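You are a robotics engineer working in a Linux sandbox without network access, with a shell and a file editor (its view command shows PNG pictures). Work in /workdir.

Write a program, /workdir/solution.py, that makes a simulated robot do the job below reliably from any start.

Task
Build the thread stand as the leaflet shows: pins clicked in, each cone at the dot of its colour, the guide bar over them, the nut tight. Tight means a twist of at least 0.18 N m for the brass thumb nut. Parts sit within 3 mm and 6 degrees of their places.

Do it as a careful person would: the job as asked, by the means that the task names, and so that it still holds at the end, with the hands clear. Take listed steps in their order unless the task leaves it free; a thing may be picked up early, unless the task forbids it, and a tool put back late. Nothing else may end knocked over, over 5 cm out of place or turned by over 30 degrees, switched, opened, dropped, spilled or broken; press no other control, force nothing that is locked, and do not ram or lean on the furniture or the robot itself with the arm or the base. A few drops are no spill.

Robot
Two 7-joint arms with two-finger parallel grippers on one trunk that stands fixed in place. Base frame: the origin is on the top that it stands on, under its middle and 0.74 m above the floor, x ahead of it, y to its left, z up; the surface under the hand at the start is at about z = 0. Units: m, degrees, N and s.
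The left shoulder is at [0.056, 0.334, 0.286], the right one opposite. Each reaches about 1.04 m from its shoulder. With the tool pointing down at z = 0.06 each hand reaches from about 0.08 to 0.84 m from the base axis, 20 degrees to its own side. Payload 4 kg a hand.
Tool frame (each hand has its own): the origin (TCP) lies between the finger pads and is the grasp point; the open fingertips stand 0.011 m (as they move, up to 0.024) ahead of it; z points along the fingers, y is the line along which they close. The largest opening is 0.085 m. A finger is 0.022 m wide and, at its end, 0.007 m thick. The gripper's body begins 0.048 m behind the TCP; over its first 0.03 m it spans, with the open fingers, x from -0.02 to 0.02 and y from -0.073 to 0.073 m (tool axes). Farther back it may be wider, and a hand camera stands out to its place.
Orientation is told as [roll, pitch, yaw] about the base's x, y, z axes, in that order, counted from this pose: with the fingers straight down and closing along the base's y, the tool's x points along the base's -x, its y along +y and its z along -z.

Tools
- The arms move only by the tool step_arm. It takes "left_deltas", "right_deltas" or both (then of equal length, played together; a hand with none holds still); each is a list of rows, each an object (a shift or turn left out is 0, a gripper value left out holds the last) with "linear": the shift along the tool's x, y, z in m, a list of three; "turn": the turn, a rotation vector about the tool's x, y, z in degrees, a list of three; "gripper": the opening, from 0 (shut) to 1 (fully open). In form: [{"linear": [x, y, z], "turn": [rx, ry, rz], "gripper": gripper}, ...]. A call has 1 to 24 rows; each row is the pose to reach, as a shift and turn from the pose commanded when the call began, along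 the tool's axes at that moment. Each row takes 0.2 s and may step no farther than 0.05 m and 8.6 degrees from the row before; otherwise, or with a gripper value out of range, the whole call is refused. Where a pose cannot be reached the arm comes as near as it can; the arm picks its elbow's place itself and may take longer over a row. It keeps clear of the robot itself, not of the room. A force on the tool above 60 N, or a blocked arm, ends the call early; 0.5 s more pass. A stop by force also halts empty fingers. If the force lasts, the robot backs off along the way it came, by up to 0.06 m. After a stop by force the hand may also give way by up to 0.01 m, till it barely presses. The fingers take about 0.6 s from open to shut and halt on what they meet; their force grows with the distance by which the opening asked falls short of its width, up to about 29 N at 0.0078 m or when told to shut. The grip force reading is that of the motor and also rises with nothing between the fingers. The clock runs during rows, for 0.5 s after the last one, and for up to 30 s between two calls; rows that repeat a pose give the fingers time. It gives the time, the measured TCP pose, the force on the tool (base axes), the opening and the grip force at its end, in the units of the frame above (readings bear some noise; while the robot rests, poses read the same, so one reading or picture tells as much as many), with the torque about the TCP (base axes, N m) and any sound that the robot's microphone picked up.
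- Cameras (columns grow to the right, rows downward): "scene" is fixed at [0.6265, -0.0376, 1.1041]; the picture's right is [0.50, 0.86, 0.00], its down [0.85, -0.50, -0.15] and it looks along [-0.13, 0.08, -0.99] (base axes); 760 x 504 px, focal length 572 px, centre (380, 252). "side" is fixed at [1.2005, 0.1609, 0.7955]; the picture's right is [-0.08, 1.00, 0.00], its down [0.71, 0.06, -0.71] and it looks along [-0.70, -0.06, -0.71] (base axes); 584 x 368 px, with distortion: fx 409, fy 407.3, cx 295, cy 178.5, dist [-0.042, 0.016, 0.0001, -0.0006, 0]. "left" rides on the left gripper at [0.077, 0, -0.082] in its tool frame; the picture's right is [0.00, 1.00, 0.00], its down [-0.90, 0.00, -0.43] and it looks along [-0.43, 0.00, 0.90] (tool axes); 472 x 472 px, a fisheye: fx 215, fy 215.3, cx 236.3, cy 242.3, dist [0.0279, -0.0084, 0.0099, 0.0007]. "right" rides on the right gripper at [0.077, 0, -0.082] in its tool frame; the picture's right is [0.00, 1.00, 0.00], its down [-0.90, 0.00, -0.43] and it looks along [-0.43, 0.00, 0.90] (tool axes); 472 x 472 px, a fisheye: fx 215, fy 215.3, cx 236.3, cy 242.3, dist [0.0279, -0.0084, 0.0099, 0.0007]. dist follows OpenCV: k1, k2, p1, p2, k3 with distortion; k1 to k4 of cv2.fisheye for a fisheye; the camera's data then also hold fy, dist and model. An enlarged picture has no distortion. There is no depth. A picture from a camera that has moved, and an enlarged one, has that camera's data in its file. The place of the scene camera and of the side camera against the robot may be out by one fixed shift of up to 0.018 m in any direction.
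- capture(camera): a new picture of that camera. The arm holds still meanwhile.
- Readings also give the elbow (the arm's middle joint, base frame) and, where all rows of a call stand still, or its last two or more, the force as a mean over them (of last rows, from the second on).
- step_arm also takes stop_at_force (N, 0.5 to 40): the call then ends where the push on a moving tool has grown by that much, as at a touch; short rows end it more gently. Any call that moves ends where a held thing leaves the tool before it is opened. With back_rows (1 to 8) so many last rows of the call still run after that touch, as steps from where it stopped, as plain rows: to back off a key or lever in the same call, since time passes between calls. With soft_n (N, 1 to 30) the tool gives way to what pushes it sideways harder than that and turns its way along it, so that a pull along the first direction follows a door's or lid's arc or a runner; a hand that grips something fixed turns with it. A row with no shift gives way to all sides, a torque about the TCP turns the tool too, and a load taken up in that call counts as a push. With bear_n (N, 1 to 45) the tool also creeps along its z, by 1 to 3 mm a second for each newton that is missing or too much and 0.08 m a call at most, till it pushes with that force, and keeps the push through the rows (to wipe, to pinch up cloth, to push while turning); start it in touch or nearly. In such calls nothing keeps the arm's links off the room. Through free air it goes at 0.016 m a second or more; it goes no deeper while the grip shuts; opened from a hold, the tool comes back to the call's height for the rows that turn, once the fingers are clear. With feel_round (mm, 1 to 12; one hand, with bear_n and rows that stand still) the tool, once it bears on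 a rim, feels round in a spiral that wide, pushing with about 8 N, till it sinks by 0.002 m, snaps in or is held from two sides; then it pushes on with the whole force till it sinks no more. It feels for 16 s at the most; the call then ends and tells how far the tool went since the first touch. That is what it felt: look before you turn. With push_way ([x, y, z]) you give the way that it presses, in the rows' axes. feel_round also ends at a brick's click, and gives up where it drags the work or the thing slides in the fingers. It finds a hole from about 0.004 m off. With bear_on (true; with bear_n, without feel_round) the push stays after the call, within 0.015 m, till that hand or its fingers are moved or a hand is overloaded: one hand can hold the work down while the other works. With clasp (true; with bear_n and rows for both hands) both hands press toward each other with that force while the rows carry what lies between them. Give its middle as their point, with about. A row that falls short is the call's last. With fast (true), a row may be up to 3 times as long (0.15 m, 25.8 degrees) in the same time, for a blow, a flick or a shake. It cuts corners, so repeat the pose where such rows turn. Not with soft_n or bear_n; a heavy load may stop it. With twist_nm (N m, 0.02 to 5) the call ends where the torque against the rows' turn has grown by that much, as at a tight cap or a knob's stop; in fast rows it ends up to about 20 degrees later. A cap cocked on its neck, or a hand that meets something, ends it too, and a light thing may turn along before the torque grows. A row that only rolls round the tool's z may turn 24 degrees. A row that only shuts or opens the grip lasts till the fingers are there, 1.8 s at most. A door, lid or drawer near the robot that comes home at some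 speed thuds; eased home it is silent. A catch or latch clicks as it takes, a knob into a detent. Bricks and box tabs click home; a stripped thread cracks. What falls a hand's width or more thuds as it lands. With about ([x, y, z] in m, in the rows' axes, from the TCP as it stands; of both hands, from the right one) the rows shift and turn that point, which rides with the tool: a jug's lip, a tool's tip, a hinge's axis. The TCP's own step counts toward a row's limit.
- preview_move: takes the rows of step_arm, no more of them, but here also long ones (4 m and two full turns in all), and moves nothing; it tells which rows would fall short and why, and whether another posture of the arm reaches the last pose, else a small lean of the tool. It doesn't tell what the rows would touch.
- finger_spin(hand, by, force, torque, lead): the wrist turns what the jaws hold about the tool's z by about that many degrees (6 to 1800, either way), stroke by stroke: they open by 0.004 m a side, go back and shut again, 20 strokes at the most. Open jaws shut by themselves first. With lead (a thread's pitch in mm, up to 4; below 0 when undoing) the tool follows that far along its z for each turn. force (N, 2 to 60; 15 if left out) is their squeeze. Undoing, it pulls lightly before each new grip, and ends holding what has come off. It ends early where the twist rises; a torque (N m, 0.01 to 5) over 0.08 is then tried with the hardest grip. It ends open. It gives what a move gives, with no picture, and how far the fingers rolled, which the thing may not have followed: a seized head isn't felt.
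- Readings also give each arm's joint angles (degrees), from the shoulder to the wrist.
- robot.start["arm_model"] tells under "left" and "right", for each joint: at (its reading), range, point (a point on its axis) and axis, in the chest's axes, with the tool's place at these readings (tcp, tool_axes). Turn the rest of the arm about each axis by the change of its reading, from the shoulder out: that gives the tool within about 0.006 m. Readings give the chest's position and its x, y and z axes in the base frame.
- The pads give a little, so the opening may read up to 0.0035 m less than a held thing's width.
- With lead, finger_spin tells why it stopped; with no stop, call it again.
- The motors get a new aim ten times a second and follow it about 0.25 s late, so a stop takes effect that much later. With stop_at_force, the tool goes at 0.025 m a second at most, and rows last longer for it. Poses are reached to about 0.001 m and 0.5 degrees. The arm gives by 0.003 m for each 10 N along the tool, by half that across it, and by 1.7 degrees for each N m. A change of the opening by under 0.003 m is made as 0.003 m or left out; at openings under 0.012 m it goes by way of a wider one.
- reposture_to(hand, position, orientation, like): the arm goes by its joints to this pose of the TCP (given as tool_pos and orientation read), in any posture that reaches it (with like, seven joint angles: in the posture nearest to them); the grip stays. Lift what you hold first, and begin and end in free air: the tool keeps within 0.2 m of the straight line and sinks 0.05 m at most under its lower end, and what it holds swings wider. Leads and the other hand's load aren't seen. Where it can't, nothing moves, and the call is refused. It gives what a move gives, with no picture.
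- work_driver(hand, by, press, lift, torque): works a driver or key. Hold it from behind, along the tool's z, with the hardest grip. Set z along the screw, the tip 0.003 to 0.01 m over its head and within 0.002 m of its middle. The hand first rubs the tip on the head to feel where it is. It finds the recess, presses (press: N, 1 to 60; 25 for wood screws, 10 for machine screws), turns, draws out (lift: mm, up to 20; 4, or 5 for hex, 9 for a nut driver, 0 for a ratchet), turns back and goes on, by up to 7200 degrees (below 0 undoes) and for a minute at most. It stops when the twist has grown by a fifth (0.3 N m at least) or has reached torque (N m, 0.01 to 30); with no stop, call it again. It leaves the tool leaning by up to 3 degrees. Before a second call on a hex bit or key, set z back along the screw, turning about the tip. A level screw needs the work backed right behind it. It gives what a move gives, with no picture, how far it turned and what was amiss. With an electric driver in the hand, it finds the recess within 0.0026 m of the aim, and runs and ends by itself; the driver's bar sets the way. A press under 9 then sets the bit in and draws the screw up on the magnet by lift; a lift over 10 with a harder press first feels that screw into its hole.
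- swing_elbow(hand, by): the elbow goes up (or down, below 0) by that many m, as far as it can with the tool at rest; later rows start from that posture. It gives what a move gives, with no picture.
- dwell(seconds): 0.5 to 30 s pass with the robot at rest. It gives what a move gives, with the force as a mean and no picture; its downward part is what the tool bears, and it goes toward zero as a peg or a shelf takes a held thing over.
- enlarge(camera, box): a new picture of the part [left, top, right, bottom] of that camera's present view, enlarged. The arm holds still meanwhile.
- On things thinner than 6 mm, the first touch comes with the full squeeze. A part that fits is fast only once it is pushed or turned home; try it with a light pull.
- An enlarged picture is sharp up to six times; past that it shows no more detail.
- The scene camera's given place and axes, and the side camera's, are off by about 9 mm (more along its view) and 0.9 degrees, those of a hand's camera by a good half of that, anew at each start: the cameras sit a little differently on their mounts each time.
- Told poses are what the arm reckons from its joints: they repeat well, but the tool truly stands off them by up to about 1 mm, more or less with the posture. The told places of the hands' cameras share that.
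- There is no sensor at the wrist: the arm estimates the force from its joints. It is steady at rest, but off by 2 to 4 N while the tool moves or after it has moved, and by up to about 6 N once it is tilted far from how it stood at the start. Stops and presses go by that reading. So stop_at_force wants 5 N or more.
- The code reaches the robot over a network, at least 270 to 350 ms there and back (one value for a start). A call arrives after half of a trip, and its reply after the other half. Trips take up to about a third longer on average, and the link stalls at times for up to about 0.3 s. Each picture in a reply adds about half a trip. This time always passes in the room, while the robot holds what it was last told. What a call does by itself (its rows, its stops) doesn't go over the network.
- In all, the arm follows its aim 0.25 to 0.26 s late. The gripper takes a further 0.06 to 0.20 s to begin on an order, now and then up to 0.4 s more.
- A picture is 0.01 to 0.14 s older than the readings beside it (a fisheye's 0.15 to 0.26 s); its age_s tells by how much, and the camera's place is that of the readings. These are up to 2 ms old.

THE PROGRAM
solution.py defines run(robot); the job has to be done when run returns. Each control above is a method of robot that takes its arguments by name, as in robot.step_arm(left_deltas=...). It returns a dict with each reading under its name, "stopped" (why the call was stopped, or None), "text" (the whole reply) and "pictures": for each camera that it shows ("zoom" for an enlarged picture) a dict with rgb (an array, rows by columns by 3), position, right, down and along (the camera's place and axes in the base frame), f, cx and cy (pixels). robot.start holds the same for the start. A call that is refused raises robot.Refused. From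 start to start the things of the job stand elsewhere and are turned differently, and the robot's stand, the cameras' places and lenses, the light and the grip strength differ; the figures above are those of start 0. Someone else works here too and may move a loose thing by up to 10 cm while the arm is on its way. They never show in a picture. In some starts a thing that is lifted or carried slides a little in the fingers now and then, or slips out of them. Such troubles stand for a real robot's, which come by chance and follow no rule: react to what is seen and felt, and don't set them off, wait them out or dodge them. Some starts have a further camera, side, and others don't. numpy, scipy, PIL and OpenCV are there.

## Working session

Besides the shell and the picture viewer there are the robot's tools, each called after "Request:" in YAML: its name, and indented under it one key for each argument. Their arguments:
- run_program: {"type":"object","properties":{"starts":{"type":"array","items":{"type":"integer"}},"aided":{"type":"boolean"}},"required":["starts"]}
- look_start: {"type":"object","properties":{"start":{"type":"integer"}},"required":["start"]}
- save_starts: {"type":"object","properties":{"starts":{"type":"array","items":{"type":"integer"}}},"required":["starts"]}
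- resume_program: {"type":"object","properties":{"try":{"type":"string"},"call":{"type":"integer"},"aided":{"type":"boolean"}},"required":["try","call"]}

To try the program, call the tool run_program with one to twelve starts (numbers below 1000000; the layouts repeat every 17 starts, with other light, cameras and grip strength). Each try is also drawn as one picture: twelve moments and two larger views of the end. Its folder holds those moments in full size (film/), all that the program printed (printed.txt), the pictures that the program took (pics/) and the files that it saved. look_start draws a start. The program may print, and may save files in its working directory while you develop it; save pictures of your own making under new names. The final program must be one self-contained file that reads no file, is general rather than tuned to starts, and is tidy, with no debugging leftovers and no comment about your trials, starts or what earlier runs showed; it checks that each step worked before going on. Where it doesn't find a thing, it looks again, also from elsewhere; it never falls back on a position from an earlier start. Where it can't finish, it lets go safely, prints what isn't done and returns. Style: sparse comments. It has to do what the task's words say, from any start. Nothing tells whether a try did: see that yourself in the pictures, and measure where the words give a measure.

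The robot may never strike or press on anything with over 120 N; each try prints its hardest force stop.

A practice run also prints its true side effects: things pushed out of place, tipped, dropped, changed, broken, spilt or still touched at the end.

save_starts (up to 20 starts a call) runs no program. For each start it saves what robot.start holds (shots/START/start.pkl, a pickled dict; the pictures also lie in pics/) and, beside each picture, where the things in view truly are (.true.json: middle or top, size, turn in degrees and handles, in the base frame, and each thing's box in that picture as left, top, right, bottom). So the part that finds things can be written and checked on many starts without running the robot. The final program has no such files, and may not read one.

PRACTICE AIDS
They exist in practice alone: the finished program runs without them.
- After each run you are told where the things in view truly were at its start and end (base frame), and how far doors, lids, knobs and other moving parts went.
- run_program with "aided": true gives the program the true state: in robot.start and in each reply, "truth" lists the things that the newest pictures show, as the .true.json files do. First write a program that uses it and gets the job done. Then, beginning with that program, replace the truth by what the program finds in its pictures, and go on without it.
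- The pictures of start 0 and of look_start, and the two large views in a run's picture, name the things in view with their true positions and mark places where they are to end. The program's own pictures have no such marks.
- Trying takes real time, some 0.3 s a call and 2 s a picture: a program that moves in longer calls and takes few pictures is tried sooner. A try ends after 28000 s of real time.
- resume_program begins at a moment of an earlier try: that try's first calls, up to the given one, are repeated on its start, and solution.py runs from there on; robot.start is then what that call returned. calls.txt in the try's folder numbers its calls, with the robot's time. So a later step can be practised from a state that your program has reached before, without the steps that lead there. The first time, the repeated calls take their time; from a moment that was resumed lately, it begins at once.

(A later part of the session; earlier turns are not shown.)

```bash
cd /workdir && ls && wc -l src/*.py && cat dev/mk.sh && cat src/e_cell.py
```

```text
__pycache__
dev
pics
runs
shots
solution.py
src
start0
tmp
v048_spot_pin.jpg
v048_spot_pinL.jpg
  182 src/a_geom.py
  186 src/b_parts.py
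  318 src/c_vision.py
  223 src/d_arm.py
  312 src/e_cell.py
  624 src/f_job.py
 1845 total
#!/bin/bash
cd /workdir; cat src/[a-z]_*.py > solution.py; for f in "$@"; do cat dev/$f.py >> solution.py; done; python3 -m py_compile solution.py


KIT = {BASE: 1, BAR: 1, CONE: 4, HOLDER: 3, BLOCK: 1, NUT: 1}
BASE_MARKS = np.array([*HOLES, *DOTS, SOCKET])
SCENE_TILES = ((0.45, 0.12), (0.25, -0.1), (0.68, 0.34), (0.25, 0.25), (0.6, -0.1), (0.55, 0.5), (0.8, 0.1))
SWEEP = ((0.45, 0.15), (0.25, 0.25), (0.45, 0.4), (0.7, 0.5), (0.7, 0.25), (0.55, -0.05), (0.3, -0.2), (0.2, 0.0))


class Cell:
    """The robot and what is known of the table."""

    def __init__(self, robot):
        self.robot, self.reply = robot, robot.start
        self.scene = View(robot.start["pictures"]["scene"])
        self.things, self.ground, self.fence, self.rest = [], [], None, None
        self.berth, self.clearing = 0.06, (np.zeros(2), -9.0)
        self.heard = ""
        self.dot_votes, self.mirages = [], []
        self.arms = [Arm(self, hand) for hand in HANDS]

    def call(self, name, **arguments):
        try:
            reply = getattr(self.robot, name)(**arguments)
        except self.robot.Refused as refusal:
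            raise Trouble(f"{name} was refused: {refusal}") from None
        if "left_tool_pos" in reply:
            self.reply = reply
            self.heard += "".join(line for line in reply["text"].splitlines() if line.startswith("heard"))
        return reply

    def enlarge(self, camera, wide, pixels, pad):
        size = np.array(wide.rgb.shape[1::-1])
        low, high = pixels.min(0) - pad, pixels.max(0) + pad
        half = np.minimum(size * max(((high - low) / size).max(), 1 / 6), size) / 2
        middle = np.clip((low + high) / 2, half, size - half)
        box = np.r_[middle - half, middle + half].round().astype(int).tolist()
        return self.call("enlarge", camera=camera, box=box)["pictures"]["zoom"]

    def all(self, part):
        return [thing for thing in self.things if thing.part is part]

    @property
    def base(self):
        return self.all(BASE)[0]

    def others(self, thing):
        return [other for other in self.things if other is not thing and not other.lost]

    def note_ground(self):
        self.ground += [thing.middle[:2] for thing in self.others(None) if not thing.pose.lying]
        self.ground += [mark[:2] for base in self.all(BASE) for mark in base.pose(BASE_MARKS)]
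        self.fence = ConvexHull(self.ground, qhull_options="QJ").equations if len(self.ground) > 3 else None

    def beyond(self, points):
        """How far points lie outside the ground that the kit was found on."""
        return (points[..., :2] @ self.fence[:, :2].T + self.fence[:, 2]).max(-1)

    def unknown_distance(self, points):
        """Outside that ground and the clearing round a stray part, something as tall as the leaflet may be in the way."""
        if self.fence is None:
            return points[..., 2] - 0.27
        centre, radius = self.clearing
        outside = np.minimum(self.beyond(points), np.linalg.norm(points[..., :2] - centre, axis=-1) - radius)
        return np.maximum(points[..., 2] - 0.27, 0.87 * (0.06 + 0.55 * points[..., 2] - outside))

    def free_spots(self, thing):
        """Places on the table with room for a thing, each with the room that it has to spare."""
        low, high = np.min(self.ground, 0), np.max(self.ground, 0)
        spots = np.array(list(itertools.product(*(np.arange(a, b, 0.03) for a, b in zip(low, high)), [0.015])))
        room = [other.distance(spots) for other in self.others(thing)] + [0.07 - 4 * self.beyond(spots)]
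        room = np.min(room + [np.linalg.norm(spots - self.rest, axis=1) - 0.07], 0)
        room -= np.linalg.norm(thing.part.balls[:, :2] - thing.part.middle[:2], axis=1).max()
        return [(spots[i], room[i]) for i in np.argsort(-room)[:40]]

    def lift_hands(self):
        rises = {arm: arm.pose.R.T @ UP * max(0, 0.42 - arm.pose.p[2]) for arm in self.arms}
        self.call("step_arm", **{f"{arm.hand}_deltas": [{"linear": (rise * k / 10).tolist()} for k in range(1, 11)]
                                 for arm, rise in rises.items()})
        for arm in self.arms:
            arm.track()
            arm.park()

    def make_way(self, arm):
        for other in self.arms:
            if other is not arm:
                other.park()

    def scene_view(self, centre, radius):
        scene = self.scene
        picture = self.enlarge("scene", scene, scene.project([centre]), radius / scene.pixel(centre))
        return View(picture, np.r_[(scene.told.inv() * scene.camera).p, 0, 0, 0])

    def overlook(self, centre, distance, arms):
        """Takes a camera to a new place above a point; gives its arm, or None where none gets there."""
        options = [(arm, arm.aim(centre, distance, arm.bearing(centre) + turn, lean))
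                   for arm in arms for turn in range(30, 360, 50) for lean in (22, 0, -12)]
        options = [(min(arm.margin(pose), 25) + 20 * arm.calibrated + split(pose)[1] / 3, arm, pose) for arm, pose in options
                   if arm.margin(pose) > 5 and arm.clearance([pose], FULL_OPEN)[0] > 0.03
                   and (pose.gap(arm.pose)[0] > 0.15 or pose.gap(arm.pose)[1] > 60)]
        for _, arm, pose in sorted(options, key=lambda option: -option[0])[:3]:
            with suppress(Trouble):
                self.make_way(arm)
                arm.travel(pose, None if arm.held else FULL_OPEN)
                return arm
        return None

    def hand_views(self, places, radius):
        for x, y, *_ in places:
            centre = np.r_[x, y, 0.03]
            arm = self.overlook(centre, 0.46, [arm for arm in self.arms if arm.held] or self.arms)
            if arm:
                yield arm.look(centre, radius), centre, radius + 0.04

    def views(self, near=None):
        """Looks from ever more places; gives each view with the middle and radius of what it covers."""
        if near is not None:
            yield from self.hand_views([near, near], 0.19)
        for arm in self.arms:
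            if not arm.held:
                arm.park()
        for x, y in SCENE_TILES:
            yield self.scene_view(np.r_[x, y, 0.03], 0.24), np.r_[x, y, 0.03], 0.36
        yield from self.hand_views(SWEEP, 0.22)

    def flats(self, part):
        """The things on which a part may have come to rest."""
        return [] if part in (BASE, BLOCK) else self.all(BASE) + self.all(BLOCK)

    def level(self, part, points):
        """The height of the top under each point."""
        levels = np.zeros(points.shape[:-1])
        for flat in self.flats(part):
            *_, top = flat.part.boxes[0]
            over = flat.distance(points * [1, 1, 0] + UP * top / 2) < -2 * MM
            levels = np.where(over, top, levels)
        return levels

    def settle(self, view, part, pose):
        """The pose, along the line of sight, in which a part rests on what is under it."""
        mark = part.middle if pose.lying else part.middle * [1, 1, 0] + UP * part.top
        seen = place = pose(mark)
        sight = (view.camera.p - seen) / (view.camera.p - seen)[2]
        for _ in range(2):
            if pose.lying:
                poses = [part.resting(place, 0, tilt).spun(heading(pose.R[:, 2]), place)
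                         for tilt in part.tilts[-1] + np.arange(-30, 31, 2)]
                points = np.array([p(part.keel) for p in poses])
                rises = (self.level(part, points) - points[..., 2]).max(1)
                rest = min((p.raised(rise) for p, rise in zip(poses, rises)), key=lambda p: p(mark)[2])
            else:
                level = self.level(part, place)
                if part is BAR and (view.tool is None or abs(pose.p[2] - REST_TOP) < abs(pose.p[2] - level)):
                    level = REST_TOP
                rest = part.resting(place, level).spun(pose.yaw, place)
            place = seen + sight * (rest(mark) - seen)[2]
        return rest.moved(place - rest(mark))

    def match(self, view, part, guess, radius, swing, others, depth=MM, most=4):
        """Parts of a kind that rest about as guessed, the best first."""
        slack = [5 * MM, 5 * MM, depth, 0, 0, 3 if part.period else 0]
        fits = []
        for fit in view.candidates(part, guess, radius, swing, most) + [Fit(guess)]:
            pose = self.settle(view, part, fit.pose)
            if not pose.lying:
                fit = view.fit(CAPS.get(part, part), pose, slack, (4 if part.radius > 0.05 else 1.5) * MM, others)
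            elif part in CAPS:
                ridge = pose(line((-8, 0, 0), (-8, 0, part.top / MM))[:, :3])
                fit = Fit(pose, fit.support, view.free(ridge, Thing(part, pose), others).mean() ** 3)
            else:
                fit = view.fit_fallen(part, pose, others)
            if part is BAR and view.tool and 0.3 < fit.support < 0.8:
                tilted = view.fit_fallen(part, fit.pose, others)
                fit = tilted if tilted.support > fit.support + 0.1 else fit
            if fit.seen > 0.25 and fit.support > 0.62 and looks_right(view, part, fit.pose):
                fit.colour = cone_colour(view, fit.pose) if part is CONE and not pose.lying else None
                if part is not BAR or fit.pose.tilt < 4:
                    fit.pose = self.settle(view, part, fit.pose)
                fits.append(fit)
        return sorted(fits, key=lambda fit: -fit.support)

    def spot(self, view, part, centre, radius, known, tilt=0):
        """Parts of a kind in a wide view, other than the known things."""
        found = []
        guess = part.resting(centre, REST_TOP if part is BAR else 0, tilt)
        depth = 0.01 if part.radius > 0.05 else 3 * MM
        for fit in self.match(view, part, guess, radius, 180, known, depth, 20 if part in CAPS else 8):
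            thing = Thing(part, fit.pose, colour=fit.colour)
            rivals = [t for t in known + found if t not in self.flats(part) and getattr(t.parent, "part", None) is not part]
            cap = fit.pose([0, 0, part.top])
            behind = np.linspace(cap, view.onto_table(cap), 40 if part in CAPS and not tilt else 0)
            taken = any(rival.distance(thing.middle) < 0.008 or (rival.distance(behind) < 2 * MM).any() for rival in rivals)
            whole = not part.period or view.shows(thing.points).all()
            doubtful = (tilt or part in CAPS) and not (view.tool and amid_wood(view, thing, known))
            if fit.good(0.62 if tilt else 0.72, 0.35) and whole and not taken and not doubtful:
                found.append(thing)
        return found

    def survey(self):
        """Finds the kit."""
        for view, centre, radius in self.views():
            for part, count in KIT.items():
                lacking = count - len(self.all(part))
                found = self.spot(view, part, centre, radius, self.things)[:lacking] if lacking else []
                self.things += found
                if found and part is BAR:
                    self.rest = found[0].middle
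                if found and part is BLOCK:
                    self.things += [Thing(PIN, Pose(seat), found[0]) for seat in PIN_SEATS]
                    self.things += [Thing(MAST, Pose(MAST_SEAT), found[0])]
                    self.orient(view, found[0])
            self.note_ground()
            if all(len(self.all(part)) == count for part, count in KIT.items()):
                return

    def orient(self, view, block):
        """Tells the two ends of the block apart by what stands in it."""
        def support(pose):
            block.put(pose)
            riders = [thing for thing in self.things if thing.parent is block]
            slack = [2 * MM, 2 * MM, MM, 0.5, 0.5, 0]
            fits = [view.best_of(t.part, scatter(t.pose, [4 * MM, 4 * MM, 0, 0, 0, 0], [MM] * 6), slack, self.others(t), 2)
                    for t in riders]
            return sum(fit.support * fit.seen for fit in fits)

        block.put(max([block.pose, block.pose * upright([0, 0, 0], 180)], key=support))

    def finds(self, view, centre, radius, thing, nests):
        """Where a view shows a thing: in one of its nests, or standing or lying in the open."""
        part, others = thing.part, self.others(thing)
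        for nest in nests if view.tool else ():
            poses = scatter(nest.pose, [2 * MM, 2 * MM, 3 * MM, 0, 0, 0], [MM] * 6)
            fit = view.best_of(CAPS.get(part, part), poses, [0.5 * MM] * 3 + [0.2] * 3, others, 3)
            if fit.good(0.75, 0.35) and (part not in CAPS or looks_right(view, part, fit.pose)):
                yield nest
        for tilt in part.tilts if view.tool else (0,):
            yield from self.spot(view, part, centre, radius, others, tilt)

    def seek(self, thing, nests=()):
        """Finds a thing that is no longer where it was; places that misled twice are passed over."""
        if not thing.lost and (thing.pose.lying or thing.part in CAPS):
            self.mirages.append(thing.middle)
        for view, centre, radius in self.views(thing.middle):
            for found in self.finds(view, centre, radius, thing, nests):
                misled = sum(np.linalg.norm(found.middle - mirage) < 0.02 for mirage in self.mirages)
                if found.colour in (thing.colour, None) and misled < 2 and self.beyond(found.middle) < 0.25:
                    thing.put(found.pose, found.parent)
                    if thing.part is BLOCK:
                        self.orient(view, thing)
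                    return self.note_ground()
        self.mirages = []
        raise Trouble(f"the {thing} is nowhere to be seen")

    def refind(self, arm, thing, support=0.0):
        """Finds a loose thing close to where it was, from where the hand is."""
        view = arm.look(thing.points, 0.03)
        fits = self.match(view, thing.part, thing.pose, 0.03, 18 if thing.pose.lying else 8, self.others(thing))
        if not fits or fits[0].support < support:
            return False
        thing.put(fits[0].pose)
        thing.colour = fits[0].colour or thing.colour
        return True

    def calibrate(self, arm):
        """Finds how the hand's camera truly sits, from views of the base."""
        base, first = self.base, self.base.pose
        centre = base.pose([0, 0.014, PLATE_TOP])
        outward = centre[:2] - arm.kin.shoulder[:2]
        spot = arm.kin.shoulder[:2] + unit(outward) * np.clip(np.linalg.norm(outward), 0.36, 0.58)
        bearing = arm.bearing(spot)
        poses = [tool_pose([*spot, 0.29], bearing + turn) for turn in (180, 290)]
        poses += [tool_pose([*spot, 0.185], bearing + turn) for turn in (300, 180, 60)]
        poses += [tool_pose([*spot, 0.29], bearing + 70)]
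        poses += [arm.aim(centre + rot(UP, bearing) @ [along, 0, 0], 0.33, bearing + turn, 22)
                  for along, turn in ((-0.06, 110), (0.07, 150))]
        sights = []
        for pose in poses:
            lifted = [pose.raised(rise) for rise in (0, 0.04, 0.08, 0.14)]
            lifted = [pose for pose in lifted if arm.margin(pose) > 4 and arm.clearance([pose], FULL_OPEN)[0] > 0.03]
            if not lifted:
                continue
            arm.travel(lifted[0], FULL_OPEN)
            view = arm.look(base.pose(BASE_MARKS), 0.02 if sights else 0.045)
            fits = self.match(view, BASE, base.pose, 0.045, 6, self.others(base), 8 * MM, 2)
            if fits and fits[0].good():
                fit = view.fit(BASE, fits[0].seen_at, [0.01] * 3 + [2] * 3, 1.5 * MM, self.others(base))
                sights.append((view, view.project(fit.pose(BASE_MARKS))))
                base.put(upright([*fit.pose.p[:2], 0], fit.pose.yaw))
                if view.free(fit.pose(DOTS), Thing(BASE, fit.pose), self.others(base)).all():
                    self.dot_votes.append(dot_colours(view, fit.pose))
        if len(sights) < 5:
            self.seek(base)
            raise Trouble("too few views of the base")

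        def misses(x):
            marks = upright(x[6:9], math.degrees(x[9]))(BASE_MARKS)
            slips = x[10:].reshape(-1, 6)
            rows = [(lens(view.picture, view.told.nudged(x[:6] + slip).inv()(marks)) - pixels).ravel() / 0.1
                    for (view, pixels), slip in zip(sights, slips)]
            return np.concatenate([*rows, (slips / ([0.2 * MM] * 3 + [0.0005] * 3)).ravel(), x[:6] / 0.01, [x[8] / MM]])

        guess = np.r_[arm.correction, base.pose.p, math.radians(base.pose.yaw), np.zeros(6 * len(sights))]
        x = least_squares(misses, guess, x_scale=1e-3).x
        if abs(x[10:].reshape(-1, 6)[:, :3]).max() > 1.2 * MM:
            raise Trouble("the views of the base disagree")
        base.put(upright(x[6:9], math.degrees(x[9])))
        if not any(other.calibrated for other in self.arms):
            shift = np.r_[(base.pose.p - first.p)[:2], 0]
            self.scene.camera = self.scene.camera.moved(shift)
            for thing in self.others(base):
                if thing.parent is None:
                    thing.put(thing.pose.moved(shift))
        arm.correction, arm.calibrated, self.berth = x[:6], True, 0.035
```

```bash
cd /workdir && cat src/f_job.py | head -520
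```

```text
class Way:
    """How a part is handled, in mm: where the TCP holds it, its width there, how deep it enters, and where
    along it the pads take it when it lies on its side. Holds come in groups that differ by a spin only."""

    def __init__(self, part, grip, width, entry, sides=(), spins=(range(0, 360, 20),), leans=(0, -12, 12, -25, 25, -35, 35)):
        self.part, self.grip, self.width, self.entry = part, np.array(grip) * MM, width * MM, entry * MM
        self.opening = self.width + 22 * MM
        self.standing = [(1.2 * abs(lean), [self.top_hold(spin, lean) for spin in group]) for lean in leans for group in spins]
        self.lying = [(8 * rank + abs(lean - 65), [self.side_hold(z * MM, spin, sign * lean)])
                      for rank, z in enumerate(sides) for lean in range(45, 90, 10) for spin, sign in ((180, 1), (0, -1))]

    def corners(self, hold):
        return hold([[x, 0, fingertip(self.width)] for x in (-11 * MM, 11 * MM)])

    def top_hold(self, spin, lean):
        """The pads stay above the part's foot."""
        hold = tool_pose(self.grip, spin, lean)
        return hold * Pose([0, 0, min(0, self.corners(hold)[:, 2].min() - 1.7 * MM) / math.cos(math.radians(lean))])

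    def side_hold(self, z, spin, lean):
        """The pads reach a little beyond the part's axis."""
        hold = tool_pose([0, 0, 0], spin, lean)
        hold = hold.moved([0.35 * self.width, 0, z] - max(self.corners(hold), key=lambda corner: corner[0]))
        return hold.raised(max(0, 1.7 * MM - self.corners(hold)[:, 2].min()))

    def holds(self, lying):
        """Groups of holds, each with its cost, in which only the pads touch the part."""
        balls = np.array([ball for ball in hand_balls(self.width) if ball[2] < -0.04])
        return [(cost, group) for cost, group in (self.lying if lying else self.standing)
                if (self.part.distance(group[0](balls[:, :3])) - balls[:, 3]).min() > 4 * MM]


WAYS = {way.part: way for way in (
    Way(PIN, (0, 0, 68), 10, 14, (65, 48)),
    Way(HOLDER, (0, 0, 38), 36, 76, (36,)),
    Way(CONE, (0, 0, 80), 46, 70.5, (74,)),
    Way(MAST, (0, 0, 208), 14, 28, (125, 165, 85), (range(0, 360, 90),)),
    Way(BAR, (0, -8, 22), 24, 20, (), ((90,), (270,))),
    Way(NUT, (0, 0, 26), 27.6, 10, (12,)))}
HOVER = 0.08
STEM = np.array([(0, 12, 10), (0, -72, 10)]) * MM
PECKS = np.array([(0, 0), (0, 0), (0, 0), (1, 0), (-1, 0), (0, 1), (0, -1), (1.8, 0), (-1.8, 0)]) * MM
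TIGHT = 0.27


class Step:
    """A part and its seat on a host; the offset is in the host's frame."""

    def __init__(self, thing, host, offset, base, colour=None):
        self.thing, self.host, self.offset, self.base, self.colour = thing, host, np.array(offset), base, colour
        self.way = WAYS[thing.part]
        self.origin = Thing(thing.part, thing.local, thing.parent)
        self.rejected, self.fumbles = [], 0

    @property
    def seat(self):
        return upright(self.host.pose(self.offset), self.base.pose.yaw)

    @property
    def mouth(self):
        return upright(self.host.pose(self.offset + UP * self.way.entry), self.base.pose.yaw)

    @property
    def nests(self):
        """Where the part may have dropped into place: its seat, or the hole that it came from."""
        seat = Thing(self.thing.part, self.base.pose.inv() * self.seat, self.base)
        return [seat, self.origin] if self.origin.parent else [seat]

    @property
    def seated(self):
        return self.thing.parent is self.base

    def squared(self, pose):
        """The yaw nearest to a pose's in which the part fits its seat."""
        period = self.thing.part.period
        return pose.yaw - wrap(pose.yaw - self.seat.yaw, period) if period else pose.yaw

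    def __str__(self):
        return f"{self.colour} cone" if self.colour else self.thing.part.name


class Job:
    def __init__(self, robot):
        self.cell = Cell(robot)
        self.arm = self.cell.arms[0]
        self.shunned = []
        self.steps, self.done = [], []

    @property
    def clicked(self):
        return "snap" in self.cell.heard

    def merit(self, arm, poses, opening, rise, skip=()):
        """How good tool poses are for joint room and clearance; below 0 where they won't do."""
        merits = np.full(len(poses), -999.0)
        for i, (pose, gap) in enumerate(zip(poses, arm.clearance(poses, opening, skip, load=False))):
            margin = min(arm.margin(pose), arm.margin(pose.raised(rise))) if gap > 0.5 * MM else 0
            if margin > 3:
                failures = sum(who is arm and np.linalg.norm((pose.p - bad.p)[:2]) < 0.04 and pose.gap(bad)[1] < 25
                               for who, bad in self.shunned)
                merits[i] = 100 + min(margin, 35) + min(gap, 0.02) * 1000 - 25 * min(failures, 3)
        return merits

    def seatings(self, arm, step, hold):
        """The tool's poses with the part in its seat, and their merits."""
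        poses = [step.seat * upright([0, 0, 0], spin) * hold for spin in range(0, 360, step.thing.part.period or 20)]
        merits = self.merit(arm, poses, step.way.opening, step.way.entry + 0.045, [step.thing])
        return poses, merits - 999 * (step.thing.part is NUT and hold.tilt < 172)

    def landings(self, arm, step, hold):
        """The tool's poses with the part standing on a free spot of the table, and their merits."""
        thing = step.thing
        places = [(thing.part.resting(spot).spun(yaw, spot), room) for spot, room in self.cell.free_spots(thing)
                  for yaw in range(0, 360, 30)]
        poses = [place * hold for place, _ in places]
        merits = self.merit(arm, poses, step.way.opening, HOVER, [thing])
        return poses, merits + [400 * min(room, 0.06) if room > 0.015 else -999 for _, room in places]

    def takings(self, step):
        """The ways to take a part, each with its merit; a lying pin may be taken by either end."""
        thing = step.thing
        poses = [thing.pose] + [thing.pose.spun(180, thing.middle)] * (thing.part is PIN and thing.pose.lying)
        for arm, pose, (cost, holds) in itertools.product(self.cell.arms, poses, step.way.holds(thing.pose.lying)):
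            merits = self.merit(arm, [pose * hold for hold in holds], step.way.opening, HOVER, [thing])
            if merits.max() > 0:
                yield merits.max() - cost + 25 * arm.calibrated + 10 * (arm is self.arm), arm, pose, holds[merits.argmax()]

    def plan(self, step):
        """The arm and its pose on the part that suit both the taking and the setting."""
        thing = step.thing
        for radius in (0, 0.04, 0.09):
            self.cell.clearing = thing.middle[:2], radius
            options = list(self.takings(step))
            for setting in (self.seatings, self.landings):
                merits = [take + setting(arm, step, hold)[1].max() for take, arm, _, hold in options]
                if max(merits, default=0) > 0:
                    _, arm, pose, hold = options[np.argmax(merits)]
                    thing.put(pose, thing.parent)
                    return arm, hold
        raise Trouble(f"the {thing} is out of reach")

    def ready(self, arm):
        self.cell.make_way(arm)
        self.arm = arm
        if not arm.calibrated:
            self.cell.calibrate(arm)

    def choose_cone(self, step):
        loose = [cone for cone in self.cell.all(CONE) if cone.parent is None and cone not in step.rejected]
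        if not loose:
            step.rejected = []
            raise Trouble(f"no {step} is to be seen")
        step.thing = max(loose, key=lambda cone: (cone.colour == step.colour, cone is step.thing))

    def sight(self, thing):
        """Finds the thing from above it; False if it had to be sought elsewhere."""
        arm, cell, block = self.arm, self.cell, thing.parent
        found = cell.refind(arm, block or thing, 0.78 if block else 0)
        if block:
            poses = scatter(thing.pose, [4 * MM, 4 * MM, 0, 0, 0, 0], [MM] * 6)
            fit = arm.look(thing.points).best_of(thing.part, poses, [2 * MM, 2 * MM, 0.5 * MM, 1, 1, 1], cell.others(thing), 3)
            if fit.good(0.6, 0.2):
                thing.put(fit.pose, block)
                return True
            if found:
                thing.put(thing.pose, lost=True)
                raise Trouble(f"the {thing} is not in the block")
        if not found:
            self.shunned.append((arm, arm.pose))
            cell.seek(block or thing)
        return found

    def hover(self, step):
        """Takes the open hand over the part and finds it there; gives the hold."""
        for _ in range(7):
            if step.colour:
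                self.choose_cone(step)
            thing = step.thing
            if thing.lost:
                self.cell.seek(thing)
            arm, hold = self.plan(step)
            self.ready(arm)
            expected = thing.pose
            arm.travel((expected * hold).raised(HOVER), step.way.opening)
            if self.sight(thing):
                if thing.colour != step.colour:
                    step.rejected.append(thing)
                elif apart(thing.part, expected, thing.pose) < 0.015:
                    return hold
        raise Trouble(f"the {step} could not be made out")

    def fetch(self, step):
        hold = self.hover(step)
        arm, thing, way = self.arm, step.thing, step.way
        lying, grasp = thing.pose.lying, thing.pose * hold
        arm.reach(grasp.raised(HOVER - 0.015))
        if not arm.creep(grasp, 5 * MM):
            raise Trouble(f"the hand met something on its way down to the {thing}")
        if not lying:
            slack = [MM, MM, 0.4 * MM, 0.5, 0.5, 1]
            fit = arm.look(thing.points).fit(thing.part, thing.pose, slack, 2 * MM, self.cell.others(thing))
            if not fit.good(0.3, 0.1):
                raise Trouble(f"the {thing} is not between the fingers")
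            if fit.good(0.5, 0.1):
                thing.put(fit.pose, thing.parent)
        arm.grip(0)
        if not -0.006 < arm.opening - way.width < 0.004:
            raise Trouble(f"the fingers did not close on the {thing}")
        thing.put(thing.pose, arm)
        thing.local.p[1] -= thing.local(way.grip * [1, 1, 0.5])[1]
        if lying:
            thing.local = hold.inv()
        arm.held, arm.width = thing, arm.opening
        self.lift()
        if lying:
            self.gauge()

    def lift(self):
        """Draws the held part straight up until it is clear."""
        arm = self.arm
        poses = [arm.commanded.raised(rise) for rise in np.arange(0.03, 0.125, 0.01)]
        clear = [pose for pose in poses if min(t.distance((pose * arm.held.local)(arm.held.part.balls[:, :3])).min()
                                               for t in self.cell.others(arm.held)) > 0.008]
        if not arm.slide((clear or poses)[0], 0.01):
            raise Trouble(f"the {arm.held} was not lifted")

    def gauge(self):
        """Measures how the part sits in the hand; gives how far it has slid or swung."""
        arm, thing = self.arm, self.arm.held
        points = thing.pose(STEM) if thing.part is BAR else thing.points
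        view = arm.look(np.vstack([points, points - thing.pose.R[:, 2] * min(0.03, thing.part.top / 2)]), 0.015)
        slack = [MM, MM, MM, 1.5, 1.5, 1 if thing.part.period else 0]
        fit = view.fit(thing.part, view.tool * thing.local, slack, 2 * MM)
        pads = Pose([0, 0, 0.015], rot((0, 1, 0), math.degrees(math.atan2(-thing.local.R[0, 2], -thing.local.R[2, 2]))))
        before, after = view.tool * pads, pads.inv() * thing.local
        for swing, coarse in ((21, 1), (66, 2)):
            shifts = [np.array([x, 0, z]) * MM for x in range(-6, 7, coarse) for z in range(-12, 43, coarse)]
            turns = [rot((0, 1, 0), angle) for angle in np.arange(-swing, swing + 1, 1.5 * coarse)]
            poses = [before * Pose(shift, turn) * after for turn in turns for shift in shifts]
            slid = view.best_of(thing.part, [before * after] + poses, slack)
            fit = slid if slid.seen > 0.2 and slid.support > fit.support + 0.08 else fit
            if fit.good(0.65, 0.2):
                break
        if not fit.good(0.5, 0.2):
            raise Trouble(f"the {thing} can't be made out in the hand")
        was, thing.local = thing.local, view.tool.inv() * fit.pose
        return apart(thing.part, was, thing.local)

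    def put_down(self, step):
        """Stands the held part on a free spot of the table."""
        arm, thing = self.arm, self.arm.held
        for _ in range(3):
            poses, merits = self.landings(arm, step, thing.local.inv())
            if merits.max() < 0:
                raise Trouble(f"there is no room to put the {thing} down")
            place = poses[merits.argmax()] * thing.local
            arm.travel(poses[merits.argmax()].raised(0.045))
            with suppress(Trouble):
                if self.gauge() < 0.02:
                    break
        goal = place * thing.local.inv()
        arm.reach(goal.raised(0.03))
        self.set_free(goal.raised(-2 * MM))

    def set_free(self, goal):
        """Lowers the held part until it touches, and lets go."""
        arm, thing = self.arm, self.arm.held
        if arm.creep(goal.raised(8 * MM), 4 * MM, 8):
            arm.creep(goal, MM, 6)
        thing.put(thing.part.resting(thing.middle).spun(thing.pose.yaw, thing.middle))
        arm.held = None
        arm.grip(WAYS[thing.part].opening)
        self.withdraw()

    def vantage(self, step):
        """A pose beside the seat from which the camera sees it."""
        arm, thing, cell = self.arm, step.thing, self.cell
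        goals, merits = self.seatings(arm, step, thing.local.inv())
        marks = np.vstack([cell.base.pose(BASE.edges[::5, :3]), step.mouth(circle(0, 0, 1, 6)[::3, :3])])
        weights = np.r_[BASE.edges[::5, 7] / BASE.edges[::5, 7].sum(), np.full(10, 0.1)]
        options = []
        for i in np.argsort(-merits)[:8]:
            back, side = rot(UP, split(goals[i])[0])[:, :2].T
            size = min(thing.part.radius, 0.03) + 0.008
            for shift in (back * size, side * (size + 0.01), -side * (size + 0.01), -back * 0.08):
                pose = goals[i].moved(step.mouth.p - step.seat.p + shift).raised(0.04)
                if merits[i] > 0 and arm.margin(pose) > 3 and arm.clearance([pose])[0] > 0.008:
                    blocking = cell.others(thing) + [Thing(thing.part, pose * thing.local)]
                    seen = arm.preview(pose).free(marks, cell.base, [t for t in blocking if t is not cell.base]) @ weights
                    options.append((merits[i] + 25 * seen - 100 * np.linalg.norm(shift), pose))
        if not options:
            raise Trouble(f"the seat of the {thing} is out of reach")
        return max(options, key=lambda option: option[0])[1]

    def fit_base(self):
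        cell, base = self.cell, self.cell.base
        view = self.arm.look(base.pose(BASE_MARKS), 0.03)
        return view.fit(BASE, base.pose, [3 * MM, 3 * MM, 0.7 * MM, 0, 0, 1], 3 * MM, cell.others(base))

    def survey_base(self):
        """Measures the base from where the hand is; False if it is missing from its place."""
        fit = self.fit_base()
        if fit.seen < 0.1:
            return True
        if not fit.good(0.7, 0.1) and self.cell.refind(self.arm, self.cell.base):
            fit = self.fit_base()
        if fit.good(0.6, 0.1):
            self.cell.base.put(fit.pose)
        return fit.good(0.6, 0.1)

    def survey_host(self, step):
        """Measures how the pin or mast that takes the part leans."""
        arm, cell, base, host = self.arm, self.cell, self.cell.base, step.host
        if host is not base:
            part = STUD if step.thing.part is NUT else host.part
            view = arm.look(step.mouth([[0, 0, 0], [0, 0, -0.02]]), 0.015)
            leans = scatter(host.pose, [0, 0, 0, 1.2, 1.2, 0], [0.15] * 6)
            fit = view.best_of(part, leans, [0.1 * MM, 0.1 * MM, 0.2 * MM, 0.5, 0.5, 0], cell.others(host), most=3)
            if fit.good(0.55, 0.15):
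                host.put(fit.pose, base)

    def bring(self, step):
        """Carries the part to beside its seat and measures both."""
        for _ in range(5):
            expected = step.mouth.p
            self.arm.travel(self.vantage(step))
            slid = self.gauge()
            if not self.survey_base():
                self.cell.seek(self.cell.base)
            elif np.linalg.norm(step.mouth.p - expected) < 0.01 and slid < 0.015:
                return self.survey_host(step)
        raise Trouble("the base could not be made out")

    def line_up(self, step):
        """Takes the part to just over its seat; gives the tool's pose with the part at the mouth."""
        arm, thing = self.arm, step.thing
        goal = upright(step.mouth.p, step.squared(thing.pose)) * thing.local.inv()
        if arm.pose.gap(goal)[0] > 0.02:
            arm.reach(goal.raised(max(0.018, arm.pose.p[2] - goal.p[2] - 0.01)))
        if not arm.creep(goal.raised(8 * MM), 5 * MM):
            raise Trouble(f"the {thing} met something over its seat")
        return goal

    def enter(self, step):
        """Lowers the part until it is in its seat, trying round about where it meets the rim."""
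        arm, thing = self.arm, step.thing

        def depth():
            return step.mouth.p[2] - thing.pose.p[2]

        goal = self.line_up(step)
        for count, peck in enumerate(PECKS):
            if count == 2:
                arm.reach(arm.commanded.raised(0.01))
                self.gauge()
                goal = self.line_up(step)
            pose = goal.moved(rot(UP, split(goal)[0]) @ [*peck, 0])
            if arm.creep(pose.raised(3 * MM), 3 * MM, 9):
                arm.creep(pose.raised(-4.5 * MM), 1.3 * MM, 9)
            if depth() > 2.3 * MM:
                break
            arm.slide(arm.commanded.raised(4 * MM))
        else:
            arm.creep(goal.raised(MM), 2 * MM, 9)
            arm.bear(8, 3, feel_round=4)
            if depth() < 2.3 * MM:
                raise Trouble(f"the {thing} did not go in")
        if thing.part is NUT:
            return
        short = 5.5 * MM if thing.part is PIN else 2 * MM
        for _ in range(3):
            arm.creep(arm.commanded.moved(step.seat.p - step.mouth.p + UP * (depth() - 1.5 * MM)), 4 * MM)
            if thing.part is BAR and depth() < step.way.entry - short:
                arm.bear(10, 3, feel_round=3)
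            if depth() > step.way.entry - short or self.clicked:
                return
        raise Trouble(f"the {thing} jammed")

    def seat_part(self, step):
        """Takes the part to its seat, starts it there and lets go."""
        if not self.arm.held:
            self.fetch(step)
            if self.seatings(self.arm, step, step.thing.local.inv())[1].max() < 0:
                self.put_down(step)
                self.fetch(step)
        arm, thing = self.arm, step.thing
        self.cell.heard = ""
        self.bring(step)
        self.enter(step)
        if not self.clicked:
            fit = self.fit_base()
            if fit.seen > 0.2 and fit.support < 0.3:
                raise Trouble("the base has moved")
        for sway in (0, MM):
            if thing.part is PIN and not self.clicked:
                arm.bear(18, sway=sway)
        place = step.seat.p
        if thing.part is NUT:
            arm.act("finger_spin", by=900, lead=1.0, torque=0.25)
            place[2] = thing.pose.p[2]
        thing.put(upright(place, step.squared(thing.pose)), self.cell.base)
        arm.held = None
        arm.grip(step.way.opening)
        self.withdraw()

    def withdraw(self):
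        arm = self.arm
        rises = [rise for rise in (HOVER, 0.06, 0.045) if arm.margin(arm.pose.raised(rise)) > 2]
        arm.reach(arm.pose.raised((rises or [0.03])[0]))

    def click(self, step):
        """Presses a pin on its top with the shut fingers until it clicks."""
        arm, top = self.arm, step.thing.pose([0, 0, PIN.top])
        poses = [tool_pose(top, spin, lean) * Pose([0, 0, -fingertip(0)]) for lean in (0, -12, 12, -25, 25) for spin in range(0, 360, 20)]
        merits = self.merit(arm, poses, 0, 0.03, [step.thing]) - [2 * abs(split(p)[1]) + p.gap(arm.pose)[1] / 20 for p in poses]
        pose = poses[merits.argmax()]
        arm.travel(pose.raised(0.025), 0)
        arm.creep(pose.raised(-MM), 2 * MM, 8)
        for force, sway in ((28, 0), (28, 2 * MM), (38, 2 * MM), (45, 3 * MM)):
            if not self.clicked:
                arm.bear(force, sway=sway)
        arm.reach(pose.raised(0.03))
        arm.grip(step.way.opening)
        arm.reach(pose.raised(0.05))
        self.inspect(step)
        if not self.clicked:
            raise Trouble("the pin does not click in")

    def over_nut(self, step, height):
        """The tool's pose for the nut at a height over its seat, with room for the wrist to turn."""
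        bearing = self.arm.bearing(step.seat.p)
        yaw = bearing + np.clip((split(self.arm.pose)[0] - bearing) % 360, 60, 320)
        return tool_pose(step.seat.p + step.way.grip + UP * height, yaw)

    def twist(self, step):
        """Turns the snug nut a little farther; gives the twist that it held."""
        arm = self.arm
        arm.grip(step.way.opening)
        arm.reach(self.over_nut(step, 0))
        arm.grip(0)
        if abs(arm.opening - step.way.width) > 0.005:
            raise Trouble("the nut is not on the stud")
        arm.play([arm.commanded * upright([0, 0, 0], turn) for turn in (1, 2, 3, 4, 5, 6, 6)])
        loaded = arm.reading("ft_torque")[2]
        arm.grip(step.way.opening)
        return loaded - arm.reading("ft_torque")[2]

    def tighten(self, step):
        """Runs the nut down and turns it until the wrist holds the twist."""
        arm, twist = self.arm, 0.0
        pose = self.over_nut(step, max(step.thing.pose.p[2] - step.seat.p[2], 1.5 * MM))
        arm.travel(pose.raised(0.04), step.way.opening)
        if not arm.creep(pose, 5 * MM):
            raise Trouble("the hand met something on its way down to the nut")
        for _ in range(6):
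            if not arm.act("finger_spin", by=900, lead=1.0, torque=0.25)["stopped"]:
                height = max(arm.pose.p[2] - step.way.grip[2] - step.seat.p[2], 1.5 * MM)
                arm.reach(tool_pose(step.seat.raised(height)(step.way.grip), split(arm.pose)[0]))
                continue
            for _ in range(12):
                twist = self.twist(step)
                if not 0.07 < twist < TIGHT:
                    break
            if twist >= TIGHT:
                step.thing.put(step.seat, self.cell.base)
                self.withdraw()
                self.inspect(step)
                if step.thing.pose.p[2] - step.seat.p[2] > 2.5 * MM:
                    raise Trouble("the nut is stuck above the bar")
                return
        raise Trouble("the nut does not get tight")

    def nudge(self, way, place, direction, beyond):
        """Pushes the nut with one pad until it stands so far beyond a place, and eases off."""
        arm = self.arm
        poses = [tool_pose(place + way.grip, heading(direction) + turn) for turn in (90, 270)]
        pose = max(poses, key=lambda pose: min(arm.margin(pose), 25) - pose.gap(arm.pose)[1] / 30)
        arm.travel(pose.raised(0.04), way.opening)
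        arm.reach(pose, 0.01)
        room = (arm.opening - way.width) / 2
        arm.slide(pose.moved(direction * (room + beyond)), MM)
        arm.slide(pose.moved(direction * (room - 2 * MM)), 0.3 * MM)
        arm.reach(pose)

    def straighten(self, bar, nut):
        """The bar's weight tips the mast in its socket; rocking it back moves its foot so that it stands upright."""
        for _ in range(6):
            self.survey_base()
            self.inspect(bar)
            true = self.cell.base.pose * Pose(SOCKET + UP * (SHOULDER - WAYS[MAST].entry))
            aside, back, _ = true.inv()(bar.thing.pose(BAR.middle / 2)) - BAR.middle / 2
            if math.hypot(aside, back) < 1.8 * MM:
                return
            with suppress(Trouble):
                if abs(aside) > 1.4 * MM:
                    place = bar.thing.pose([0, 0, BAR.top])[:2] - true.R[:2, 0] * aside
                    self.nudge(nut.way, np.r_[place, nut.seat.p[2]], -np.sign(aside) * true.R[:, 0], 0)
                else:
                    self.nudge(nut.way, true([0, 0, BAR.top]), true.R[:, 1], 3.7 * MM)
            self.withdraw()
        raise Trouble("the mast still leans")

    def seen_in_seat(self, step):
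        thing = step.thing
        view = self.arm.look(thing.points, 0.02)
        if thing.part is BAR:
            poses = scatter(thing.pose, [3 * MM, 3 * MM, 0, 3, 0, 6], [MM, MM, MM, 1.5, 1, 0.75])
            slack = [MM, MM, MM, 2, 2, 1]
        elif thing.part is NUT:
            poses, slack = scatter(thing.pose, [3 * MM, 3 * MM, 6 * MM, 0, 0, 0], [MM] * 6), [MM, MM, MM, 1, 1, 0]
        else:
            poses, slack = scatter(thing.pose, [0, 0, 6 * MM, 0, 0, 0], [MM] * 6), [0.3 * MM, 0.3 * MM, 2 * MM, 0.5, 0.5, 0.5]
        fit = view.best_of(thing.part, poses, slack, self.cell.others(thing), 3)
        if not fit.good(0.55, 0.2) or abs(fit.pose.p[2] - step.seat.p[2]) > (12 if thing.part is NUT else 6) * MM:
            return False
        if thing.part in (MAST, BAR, NUT):
            thing.put(fit.pose, self.cell.base)
        return True
```

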